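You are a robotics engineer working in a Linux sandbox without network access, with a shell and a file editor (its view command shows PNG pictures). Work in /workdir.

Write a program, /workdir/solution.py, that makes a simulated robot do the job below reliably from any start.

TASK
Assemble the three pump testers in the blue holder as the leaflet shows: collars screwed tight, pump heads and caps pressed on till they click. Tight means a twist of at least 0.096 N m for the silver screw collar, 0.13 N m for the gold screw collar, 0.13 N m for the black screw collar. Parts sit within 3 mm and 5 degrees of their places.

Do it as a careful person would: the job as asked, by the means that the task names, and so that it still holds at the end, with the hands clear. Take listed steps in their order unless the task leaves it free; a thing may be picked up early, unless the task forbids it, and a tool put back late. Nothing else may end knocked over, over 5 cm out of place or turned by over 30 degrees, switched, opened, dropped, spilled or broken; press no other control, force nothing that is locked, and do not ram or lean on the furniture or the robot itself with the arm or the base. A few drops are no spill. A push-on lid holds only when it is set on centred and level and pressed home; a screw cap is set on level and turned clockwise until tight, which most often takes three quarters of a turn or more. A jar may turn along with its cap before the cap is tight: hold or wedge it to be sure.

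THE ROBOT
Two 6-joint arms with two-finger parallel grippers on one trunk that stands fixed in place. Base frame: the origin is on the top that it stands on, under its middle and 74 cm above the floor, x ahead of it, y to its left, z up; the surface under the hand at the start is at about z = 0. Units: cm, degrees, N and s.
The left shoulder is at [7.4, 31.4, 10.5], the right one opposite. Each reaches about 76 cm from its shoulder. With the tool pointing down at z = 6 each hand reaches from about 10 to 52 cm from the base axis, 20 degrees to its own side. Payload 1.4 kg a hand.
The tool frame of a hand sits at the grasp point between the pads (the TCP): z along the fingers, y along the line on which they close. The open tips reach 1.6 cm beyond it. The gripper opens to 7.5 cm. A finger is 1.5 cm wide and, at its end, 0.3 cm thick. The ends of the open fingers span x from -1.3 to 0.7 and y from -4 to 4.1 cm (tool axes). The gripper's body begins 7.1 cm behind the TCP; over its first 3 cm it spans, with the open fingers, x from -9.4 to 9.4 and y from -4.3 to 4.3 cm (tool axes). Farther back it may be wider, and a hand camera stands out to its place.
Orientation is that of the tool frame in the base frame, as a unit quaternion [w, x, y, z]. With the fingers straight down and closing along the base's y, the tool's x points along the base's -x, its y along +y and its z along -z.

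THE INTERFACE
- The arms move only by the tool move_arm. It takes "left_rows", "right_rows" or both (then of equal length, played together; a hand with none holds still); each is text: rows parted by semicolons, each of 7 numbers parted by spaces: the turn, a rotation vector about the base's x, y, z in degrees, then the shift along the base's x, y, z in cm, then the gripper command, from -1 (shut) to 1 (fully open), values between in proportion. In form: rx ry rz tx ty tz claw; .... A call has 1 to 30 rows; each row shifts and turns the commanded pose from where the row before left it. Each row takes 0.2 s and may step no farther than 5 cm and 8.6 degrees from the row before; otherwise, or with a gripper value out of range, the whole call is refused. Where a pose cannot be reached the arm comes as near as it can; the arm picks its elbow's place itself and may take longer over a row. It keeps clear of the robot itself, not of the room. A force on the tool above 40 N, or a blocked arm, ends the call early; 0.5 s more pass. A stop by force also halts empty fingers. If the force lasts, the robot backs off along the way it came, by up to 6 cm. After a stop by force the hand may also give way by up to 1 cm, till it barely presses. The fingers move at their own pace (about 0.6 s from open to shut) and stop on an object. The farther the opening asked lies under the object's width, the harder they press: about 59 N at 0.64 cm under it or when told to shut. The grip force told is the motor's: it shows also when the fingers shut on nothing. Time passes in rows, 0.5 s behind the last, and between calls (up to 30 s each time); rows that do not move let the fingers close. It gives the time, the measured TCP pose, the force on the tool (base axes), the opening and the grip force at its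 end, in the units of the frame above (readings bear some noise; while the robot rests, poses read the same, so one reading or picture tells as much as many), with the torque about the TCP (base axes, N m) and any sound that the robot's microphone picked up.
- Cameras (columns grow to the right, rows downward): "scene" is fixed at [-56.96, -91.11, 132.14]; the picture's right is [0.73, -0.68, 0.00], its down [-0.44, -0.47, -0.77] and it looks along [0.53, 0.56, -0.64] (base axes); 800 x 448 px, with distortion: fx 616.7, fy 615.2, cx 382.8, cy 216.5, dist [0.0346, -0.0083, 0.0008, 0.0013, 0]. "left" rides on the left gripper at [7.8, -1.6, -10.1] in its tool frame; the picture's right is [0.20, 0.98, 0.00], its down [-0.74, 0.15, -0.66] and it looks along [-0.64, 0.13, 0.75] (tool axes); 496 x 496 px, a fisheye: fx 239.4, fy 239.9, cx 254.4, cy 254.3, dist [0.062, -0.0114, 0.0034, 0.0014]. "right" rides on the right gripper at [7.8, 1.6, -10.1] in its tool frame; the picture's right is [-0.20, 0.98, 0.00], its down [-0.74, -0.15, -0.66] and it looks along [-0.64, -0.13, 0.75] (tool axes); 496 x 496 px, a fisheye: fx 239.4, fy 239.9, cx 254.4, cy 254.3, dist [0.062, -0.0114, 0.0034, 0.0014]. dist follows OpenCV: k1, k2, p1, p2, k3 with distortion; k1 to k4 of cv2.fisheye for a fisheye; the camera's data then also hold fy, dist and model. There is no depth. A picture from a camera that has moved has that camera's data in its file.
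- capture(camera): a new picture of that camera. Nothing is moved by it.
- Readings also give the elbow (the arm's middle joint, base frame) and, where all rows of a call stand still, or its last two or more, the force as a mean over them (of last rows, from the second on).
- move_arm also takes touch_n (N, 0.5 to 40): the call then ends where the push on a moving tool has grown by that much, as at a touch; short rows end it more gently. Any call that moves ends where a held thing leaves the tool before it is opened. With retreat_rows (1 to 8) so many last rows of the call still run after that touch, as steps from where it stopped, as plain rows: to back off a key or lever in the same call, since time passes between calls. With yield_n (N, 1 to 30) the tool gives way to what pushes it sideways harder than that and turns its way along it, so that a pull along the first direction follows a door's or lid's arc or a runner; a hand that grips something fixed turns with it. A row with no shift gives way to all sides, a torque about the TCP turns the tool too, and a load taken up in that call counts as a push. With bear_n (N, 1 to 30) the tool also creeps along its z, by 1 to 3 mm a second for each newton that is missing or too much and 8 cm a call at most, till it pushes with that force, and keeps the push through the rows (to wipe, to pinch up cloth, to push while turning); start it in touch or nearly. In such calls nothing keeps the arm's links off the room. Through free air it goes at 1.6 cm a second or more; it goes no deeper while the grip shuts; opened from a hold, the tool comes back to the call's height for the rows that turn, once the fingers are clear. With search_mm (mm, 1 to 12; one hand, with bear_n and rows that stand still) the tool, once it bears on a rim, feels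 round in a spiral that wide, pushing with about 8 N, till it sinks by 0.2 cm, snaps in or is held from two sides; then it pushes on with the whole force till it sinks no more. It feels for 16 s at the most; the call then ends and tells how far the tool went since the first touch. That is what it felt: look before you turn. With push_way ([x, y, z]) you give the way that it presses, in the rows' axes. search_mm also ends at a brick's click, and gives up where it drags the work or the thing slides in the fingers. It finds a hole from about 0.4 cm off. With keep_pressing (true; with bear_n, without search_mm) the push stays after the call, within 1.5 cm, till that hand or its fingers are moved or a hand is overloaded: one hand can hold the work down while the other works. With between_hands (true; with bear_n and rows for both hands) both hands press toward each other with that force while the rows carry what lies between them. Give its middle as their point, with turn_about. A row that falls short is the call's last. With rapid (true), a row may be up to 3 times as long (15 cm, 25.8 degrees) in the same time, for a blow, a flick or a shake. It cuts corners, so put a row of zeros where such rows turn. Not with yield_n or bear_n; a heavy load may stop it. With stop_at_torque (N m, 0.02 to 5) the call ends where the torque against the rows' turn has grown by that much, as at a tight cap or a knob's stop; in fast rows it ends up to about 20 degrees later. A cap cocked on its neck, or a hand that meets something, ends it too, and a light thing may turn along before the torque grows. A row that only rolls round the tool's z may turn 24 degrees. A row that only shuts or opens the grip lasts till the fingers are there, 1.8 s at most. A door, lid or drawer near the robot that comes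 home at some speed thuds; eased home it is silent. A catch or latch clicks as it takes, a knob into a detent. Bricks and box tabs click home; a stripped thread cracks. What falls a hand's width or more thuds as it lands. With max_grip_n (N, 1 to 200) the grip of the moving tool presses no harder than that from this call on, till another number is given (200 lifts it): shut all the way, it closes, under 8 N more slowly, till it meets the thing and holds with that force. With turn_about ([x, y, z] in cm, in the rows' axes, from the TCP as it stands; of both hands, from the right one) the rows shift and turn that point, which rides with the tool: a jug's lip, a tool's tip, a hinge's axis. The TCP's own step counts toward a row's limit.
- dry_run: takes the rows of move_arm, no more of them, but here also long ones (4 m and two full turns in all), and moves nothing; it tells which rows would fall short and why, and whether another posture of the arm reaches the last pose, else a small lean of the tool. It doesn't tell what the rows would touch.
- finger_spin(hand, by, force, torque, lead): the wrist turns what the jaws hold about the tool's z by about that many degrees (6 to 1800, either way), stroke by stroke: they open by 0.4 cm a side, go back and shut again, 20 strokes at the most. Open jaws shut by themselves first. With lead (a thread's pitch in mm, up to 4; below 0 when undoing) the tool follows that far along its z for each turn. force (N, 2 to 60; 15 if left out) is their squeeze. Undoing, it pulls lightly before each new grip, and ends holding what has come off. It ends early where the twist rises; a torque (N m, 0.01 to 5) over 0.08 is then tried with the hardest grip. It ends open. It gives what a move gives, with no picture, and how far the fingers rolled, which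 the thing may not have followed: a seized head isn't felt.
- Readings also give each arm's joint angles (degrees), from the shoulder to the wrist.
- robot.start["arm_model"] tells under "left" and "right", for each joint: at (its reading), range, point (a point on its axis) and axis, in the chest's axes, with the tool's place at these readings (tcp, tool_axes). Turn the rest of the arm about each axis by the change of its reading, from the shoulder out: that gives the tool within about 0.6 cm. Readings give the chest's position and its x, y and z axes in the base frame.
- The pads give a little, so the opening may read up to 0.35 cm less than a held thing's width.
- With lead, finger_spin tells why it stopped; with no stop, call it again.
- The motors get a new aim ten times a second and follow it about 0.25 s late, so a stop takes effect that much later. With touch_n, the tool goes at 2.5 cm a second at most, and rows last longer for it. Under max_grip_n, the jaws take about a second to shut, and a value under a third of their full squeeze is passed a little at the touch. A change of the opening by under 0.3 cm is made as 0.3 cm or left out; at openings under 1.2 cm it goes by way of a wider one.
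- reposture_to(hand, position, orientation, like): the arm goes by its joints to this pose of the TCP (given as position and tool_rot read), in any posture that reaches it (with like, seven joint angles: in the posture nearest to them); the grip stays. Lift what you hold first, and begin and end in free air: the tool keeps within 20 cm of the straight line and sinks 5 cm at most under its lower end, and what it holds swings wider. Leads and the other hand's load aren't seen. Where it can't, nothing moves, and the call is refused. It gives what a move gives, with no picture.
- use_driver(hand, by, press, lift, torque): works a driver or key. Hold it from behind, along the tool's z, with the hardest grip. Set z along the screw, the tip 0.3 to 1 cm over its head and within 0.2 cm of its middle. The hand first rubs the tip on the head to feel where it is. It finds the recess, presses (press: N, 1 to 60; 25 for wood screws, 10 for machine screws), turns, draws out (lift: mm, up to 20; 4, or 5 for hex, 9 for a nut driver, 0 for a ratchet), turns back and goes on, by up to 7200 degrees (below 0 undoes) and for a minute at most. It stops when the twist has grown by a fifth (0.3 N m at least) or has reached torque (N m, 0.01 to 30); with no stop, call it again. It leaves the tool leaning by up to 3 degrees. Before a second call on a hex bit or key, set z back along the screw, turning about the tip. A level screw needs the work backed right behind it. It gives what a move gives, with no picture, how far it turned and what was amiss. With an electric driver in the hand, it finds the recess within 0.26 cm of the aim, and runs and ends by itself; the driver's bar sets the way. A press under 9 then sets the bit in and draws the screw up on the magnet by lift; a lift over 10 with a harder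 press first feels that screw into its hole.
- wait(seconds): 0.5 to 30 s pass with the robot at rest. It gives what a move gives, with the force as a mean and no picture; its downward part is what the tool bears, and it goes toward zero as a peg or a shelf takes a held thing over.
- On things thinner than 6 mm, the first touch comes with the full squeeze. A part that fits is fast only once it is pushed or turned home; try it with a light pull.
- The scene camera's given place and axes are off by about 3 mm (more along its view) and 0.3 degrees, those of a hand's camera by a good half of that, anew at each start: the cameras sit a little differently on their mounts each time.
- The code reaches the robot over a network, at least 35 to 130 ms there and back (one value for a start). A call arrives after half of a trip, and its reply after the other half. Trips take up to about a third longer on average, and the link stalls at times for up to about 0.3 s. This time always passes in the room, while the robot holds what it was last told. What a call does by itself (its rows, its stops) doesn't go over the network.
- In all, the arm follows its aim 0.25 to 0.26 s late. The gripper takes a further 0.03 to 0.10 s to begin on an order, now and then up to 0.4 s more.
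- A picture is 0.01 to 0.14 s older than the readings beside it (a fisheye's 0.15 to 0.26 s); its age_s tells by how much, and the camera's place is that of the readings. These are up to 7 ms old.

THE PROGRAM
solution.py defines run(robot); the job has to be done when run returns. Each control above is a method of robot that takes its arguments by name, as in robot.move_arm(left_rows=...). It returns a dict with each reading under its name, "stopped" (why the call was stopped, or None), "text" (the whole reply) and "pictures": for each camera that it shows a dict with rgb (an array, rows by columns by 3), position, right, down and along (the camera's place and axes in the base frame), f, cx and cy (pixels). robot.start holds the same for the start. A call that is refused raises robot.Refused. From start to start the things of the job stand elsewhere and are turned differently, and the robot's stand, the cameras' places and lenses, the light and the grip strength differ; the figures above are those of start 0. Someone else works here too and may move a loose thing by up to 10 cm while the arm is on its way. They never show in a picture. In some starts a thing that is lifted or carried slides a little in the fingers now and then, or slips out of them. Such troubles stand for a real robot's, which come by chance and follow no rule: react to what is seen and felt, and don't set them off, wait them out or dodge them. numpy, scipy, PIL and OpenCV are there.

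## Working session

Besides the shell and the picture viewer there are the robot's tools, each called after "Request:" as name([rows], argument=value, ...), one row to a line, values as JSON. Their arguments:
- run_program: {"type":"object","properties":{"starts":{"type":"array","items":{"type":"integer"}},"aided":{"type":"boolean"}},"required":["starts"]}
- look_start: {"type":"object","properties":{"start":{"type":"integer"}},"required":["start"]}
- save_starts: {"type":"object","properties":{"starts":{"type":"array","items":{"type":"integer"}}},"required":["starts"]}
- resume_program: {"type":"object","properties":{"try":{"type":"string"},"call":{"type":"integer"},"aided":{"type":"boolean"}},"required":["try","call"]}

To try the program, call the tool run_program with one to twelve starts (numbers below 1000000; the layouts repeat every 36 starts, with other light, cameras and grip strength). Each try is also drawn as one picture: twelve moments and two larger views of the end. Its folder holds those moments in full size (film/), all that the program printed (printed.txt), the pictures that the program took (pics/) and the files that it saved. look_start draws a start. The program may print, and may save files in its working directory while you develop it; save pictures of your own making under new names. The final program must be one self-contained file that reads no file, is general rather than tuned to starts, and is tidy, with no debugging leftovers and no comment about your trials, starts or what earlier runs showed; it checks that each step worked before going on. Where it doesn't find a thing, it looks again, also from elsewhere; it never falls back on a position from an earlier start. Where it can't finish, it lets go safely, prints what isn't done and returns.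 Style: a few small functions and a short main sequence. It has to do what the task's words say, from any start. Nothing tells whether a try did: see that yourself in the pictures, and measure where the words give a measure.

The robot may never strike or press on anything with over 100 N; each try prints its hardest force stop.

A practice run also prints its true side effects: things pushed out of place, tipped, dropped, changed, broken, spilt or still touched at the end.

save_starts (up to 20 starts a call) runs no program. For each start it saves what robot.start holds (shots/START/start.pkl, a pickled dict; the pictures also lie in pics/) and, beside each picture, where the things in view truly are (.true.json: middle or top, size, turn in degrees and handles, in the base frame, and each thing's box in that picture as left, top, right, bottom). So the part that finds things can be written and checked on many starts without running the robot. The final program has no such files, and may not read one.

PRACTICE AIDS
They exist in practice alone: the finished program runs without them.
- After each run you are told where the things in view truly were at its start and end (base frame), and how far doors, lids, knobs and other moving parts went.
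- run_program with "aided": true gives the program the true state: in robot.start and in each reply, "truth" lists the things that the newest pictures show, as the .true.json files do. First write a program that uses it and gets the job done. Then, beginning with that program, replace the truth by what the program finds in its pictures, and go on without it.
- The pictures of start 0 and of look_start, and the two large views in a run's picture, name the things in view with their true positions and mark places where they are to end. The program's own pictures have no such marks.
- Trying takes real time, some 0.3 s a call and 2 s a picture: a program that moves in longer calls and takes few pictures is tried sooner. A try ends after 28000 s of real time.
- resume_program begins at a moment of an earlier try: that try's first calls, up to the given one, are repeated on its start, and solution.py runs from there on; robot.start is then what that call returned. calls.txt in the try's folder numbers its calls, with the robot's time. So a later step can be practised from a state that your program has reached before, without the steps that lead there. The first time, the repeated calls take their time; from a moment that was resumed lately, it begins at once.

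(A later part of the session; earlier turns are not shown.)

View /workdir/v/m.png

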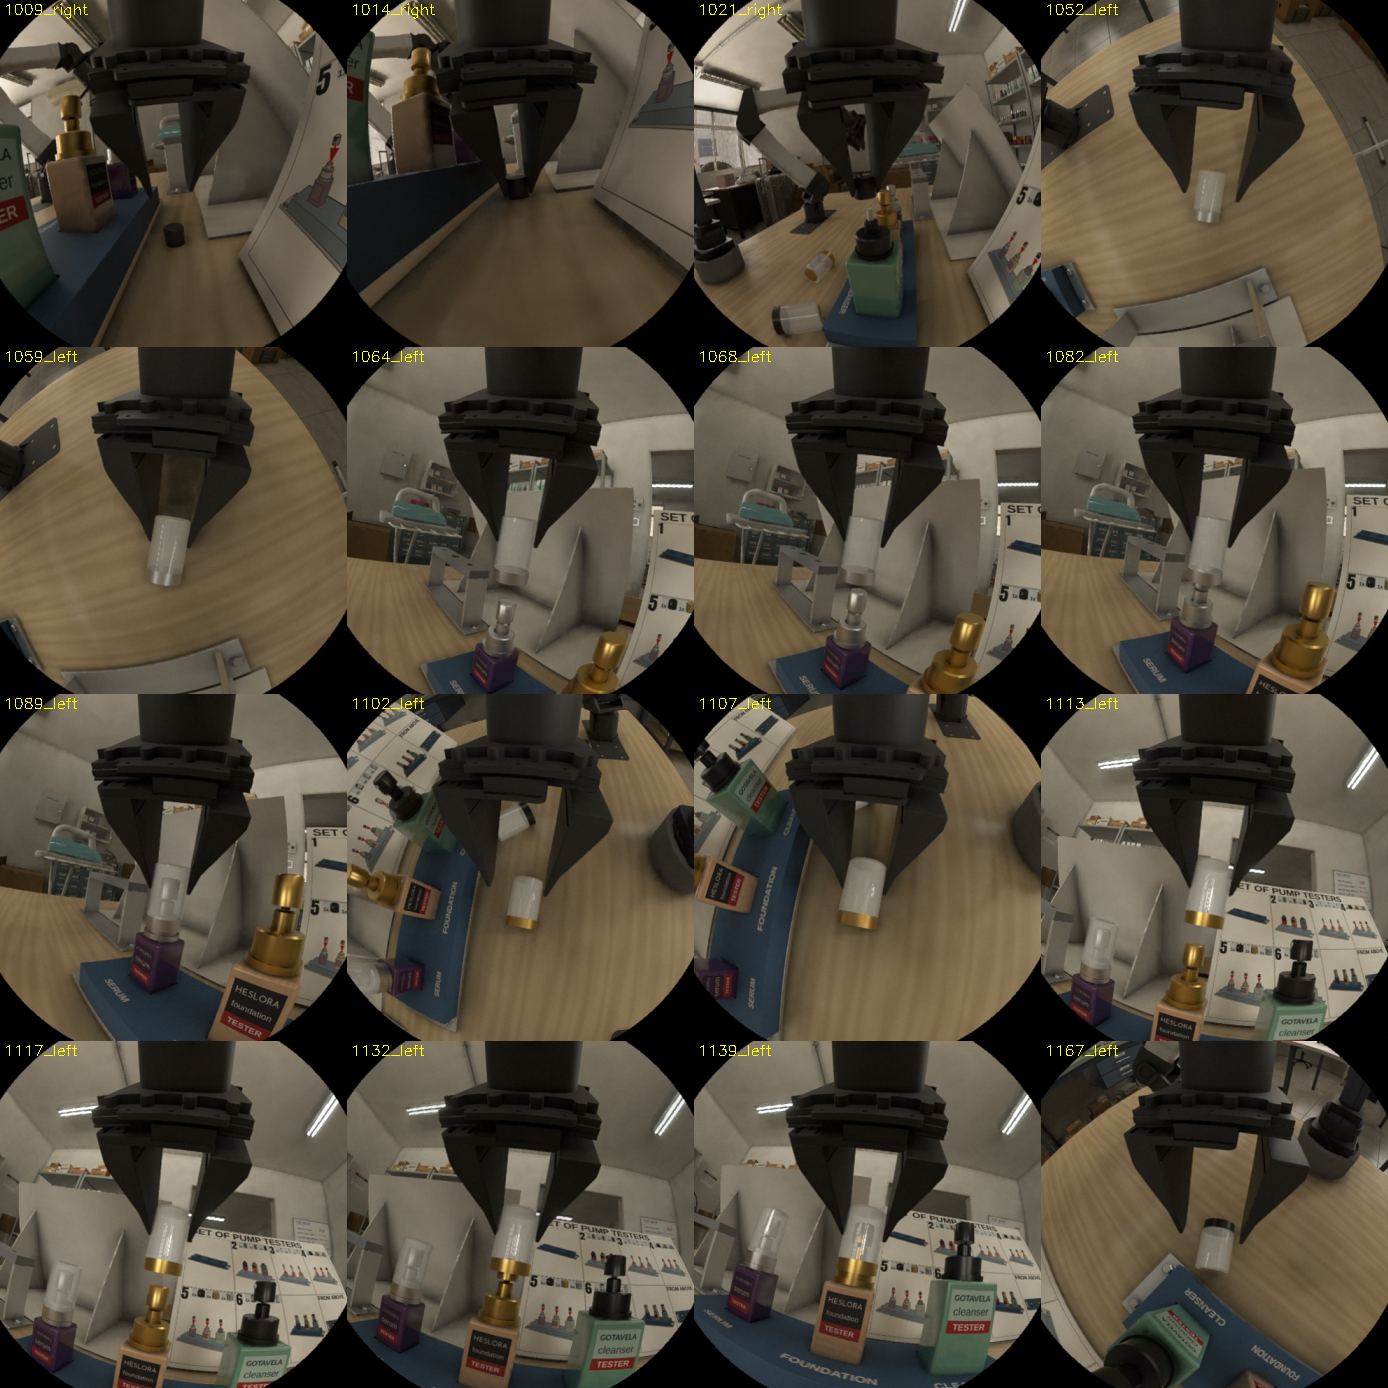

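View /workdir/runs/059_start1074/film.png

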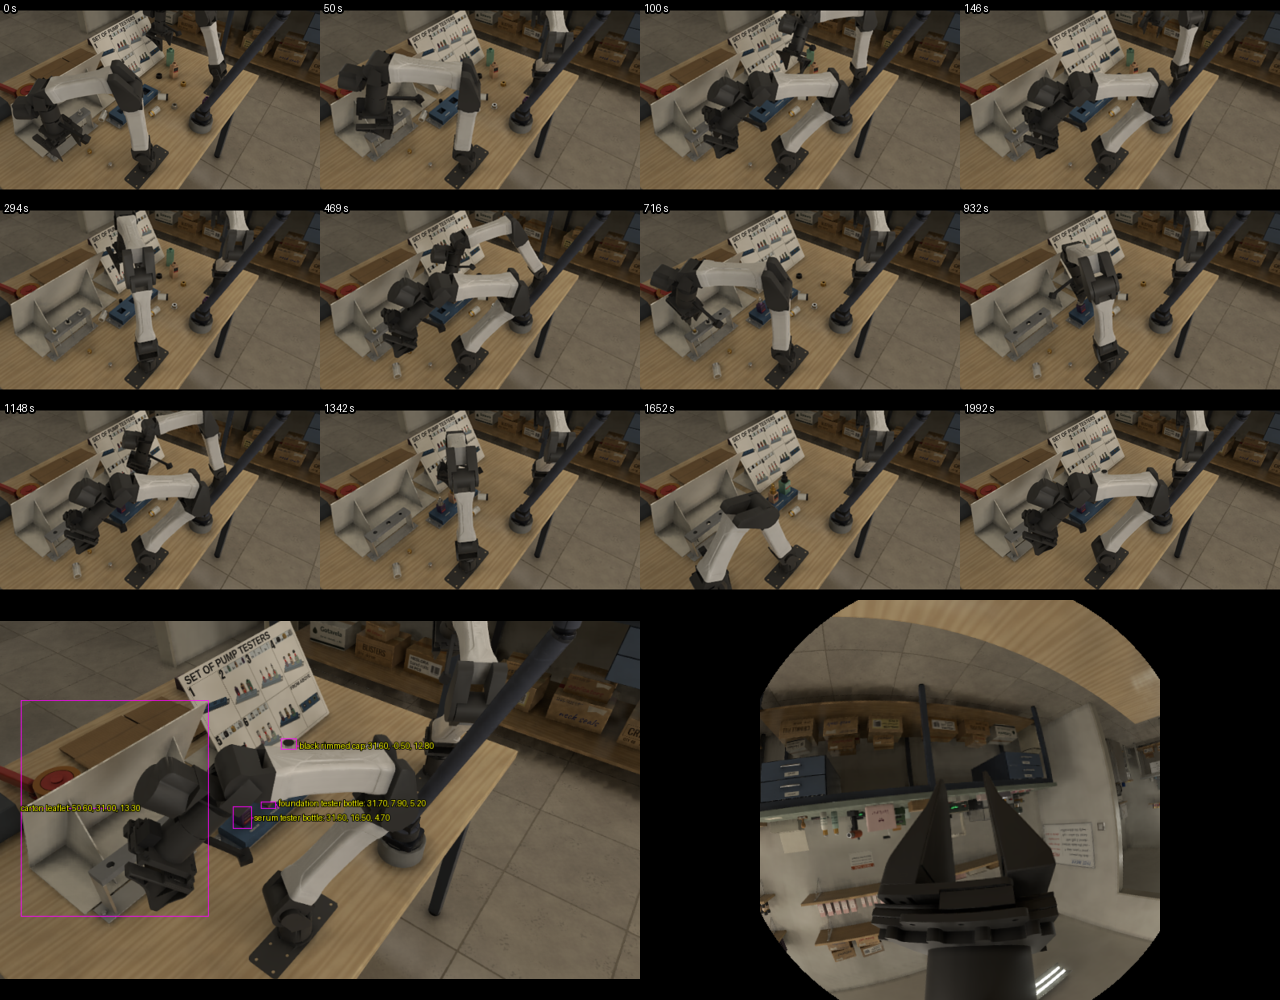

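```bash
cd /workdir; python -m py_compile solution.py && echo compiles; cmp solution.py runs/059_start1079/solution.py && cmp solution.py runs/057_start*/solution.py 2>/dev/null; for d in runs/05[789]_start*; do cmp -s solution.py $d/solution.py || echo differs $d; done; grep -n -E "open\(|pickle|imread|imwrite|np\.load|truth|\.save\(|debug|TODO|trial|start [0-9]|run [0-9]" solution.py | head; grep -n "^import\|^from" solution.py; grep -n "print(" solution.py; grep -L "All three testers are assembled" runs/05[789]_start*/printed.txt; ls -d runs/05[789]_start* | wc -l; cat runs/05[789]_start*/printed.txt | sort | uniq -c | sort -rn
```

```text
compiles
7:import re
8:from dataclasses import dataclass, field
9:from itertools import combinations, islice, product
11:import cv2
12:import numpy as np
13:from scipy.ndimage import maximum_filter
14:from scipy.optimize import linear_sum_assignment
15:from scipy.sparse.csgraph import dijkstra
16:from scipy.spatial.transform import Rotation
2328:            print(f"Trying again: {trouble}.")
2342:            print(f"While clearing the hands: {trouble}.")
2352:        print(f"Stopping: {trouble}.")
2355:    print("Not done: " + ", ".join(left) if left else "All three testers are assembled.")
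36
     36 All three testers are assembled.
      9 Trying again: the serum cap does not click.
      9 Trying again: the foundation cap does not click.
      7 Trying again: the cleanser cap does not click.
      4 Trying again: the serum head is not where it was.
      4 Trying again: no free way for the right arm.
      3 Trying again: the cleanser head is not where it was.
      2 Trying again: the serum head lies otherwise than thought.
      2 Trying again: the serum collar is not where it was.
      2 Trying again: the serum cap is not where it was.
      2 Trying again: the foundation head is not where it was.
      2 Trying again: the foundation head does not click.
      2 Trying again: the cleanser cap lies otherwise than thought.
      2 Trying again: the cleanser cap is not where it was.
      1 Trying again: the serum collar is not held by the fingers.
      1 Trying again: the serum bottle is not held by the fingers.
      1 Trying again: the foundation bottle slipped out of the fingers.
      1 Trying again: no free way for the left arm.
```

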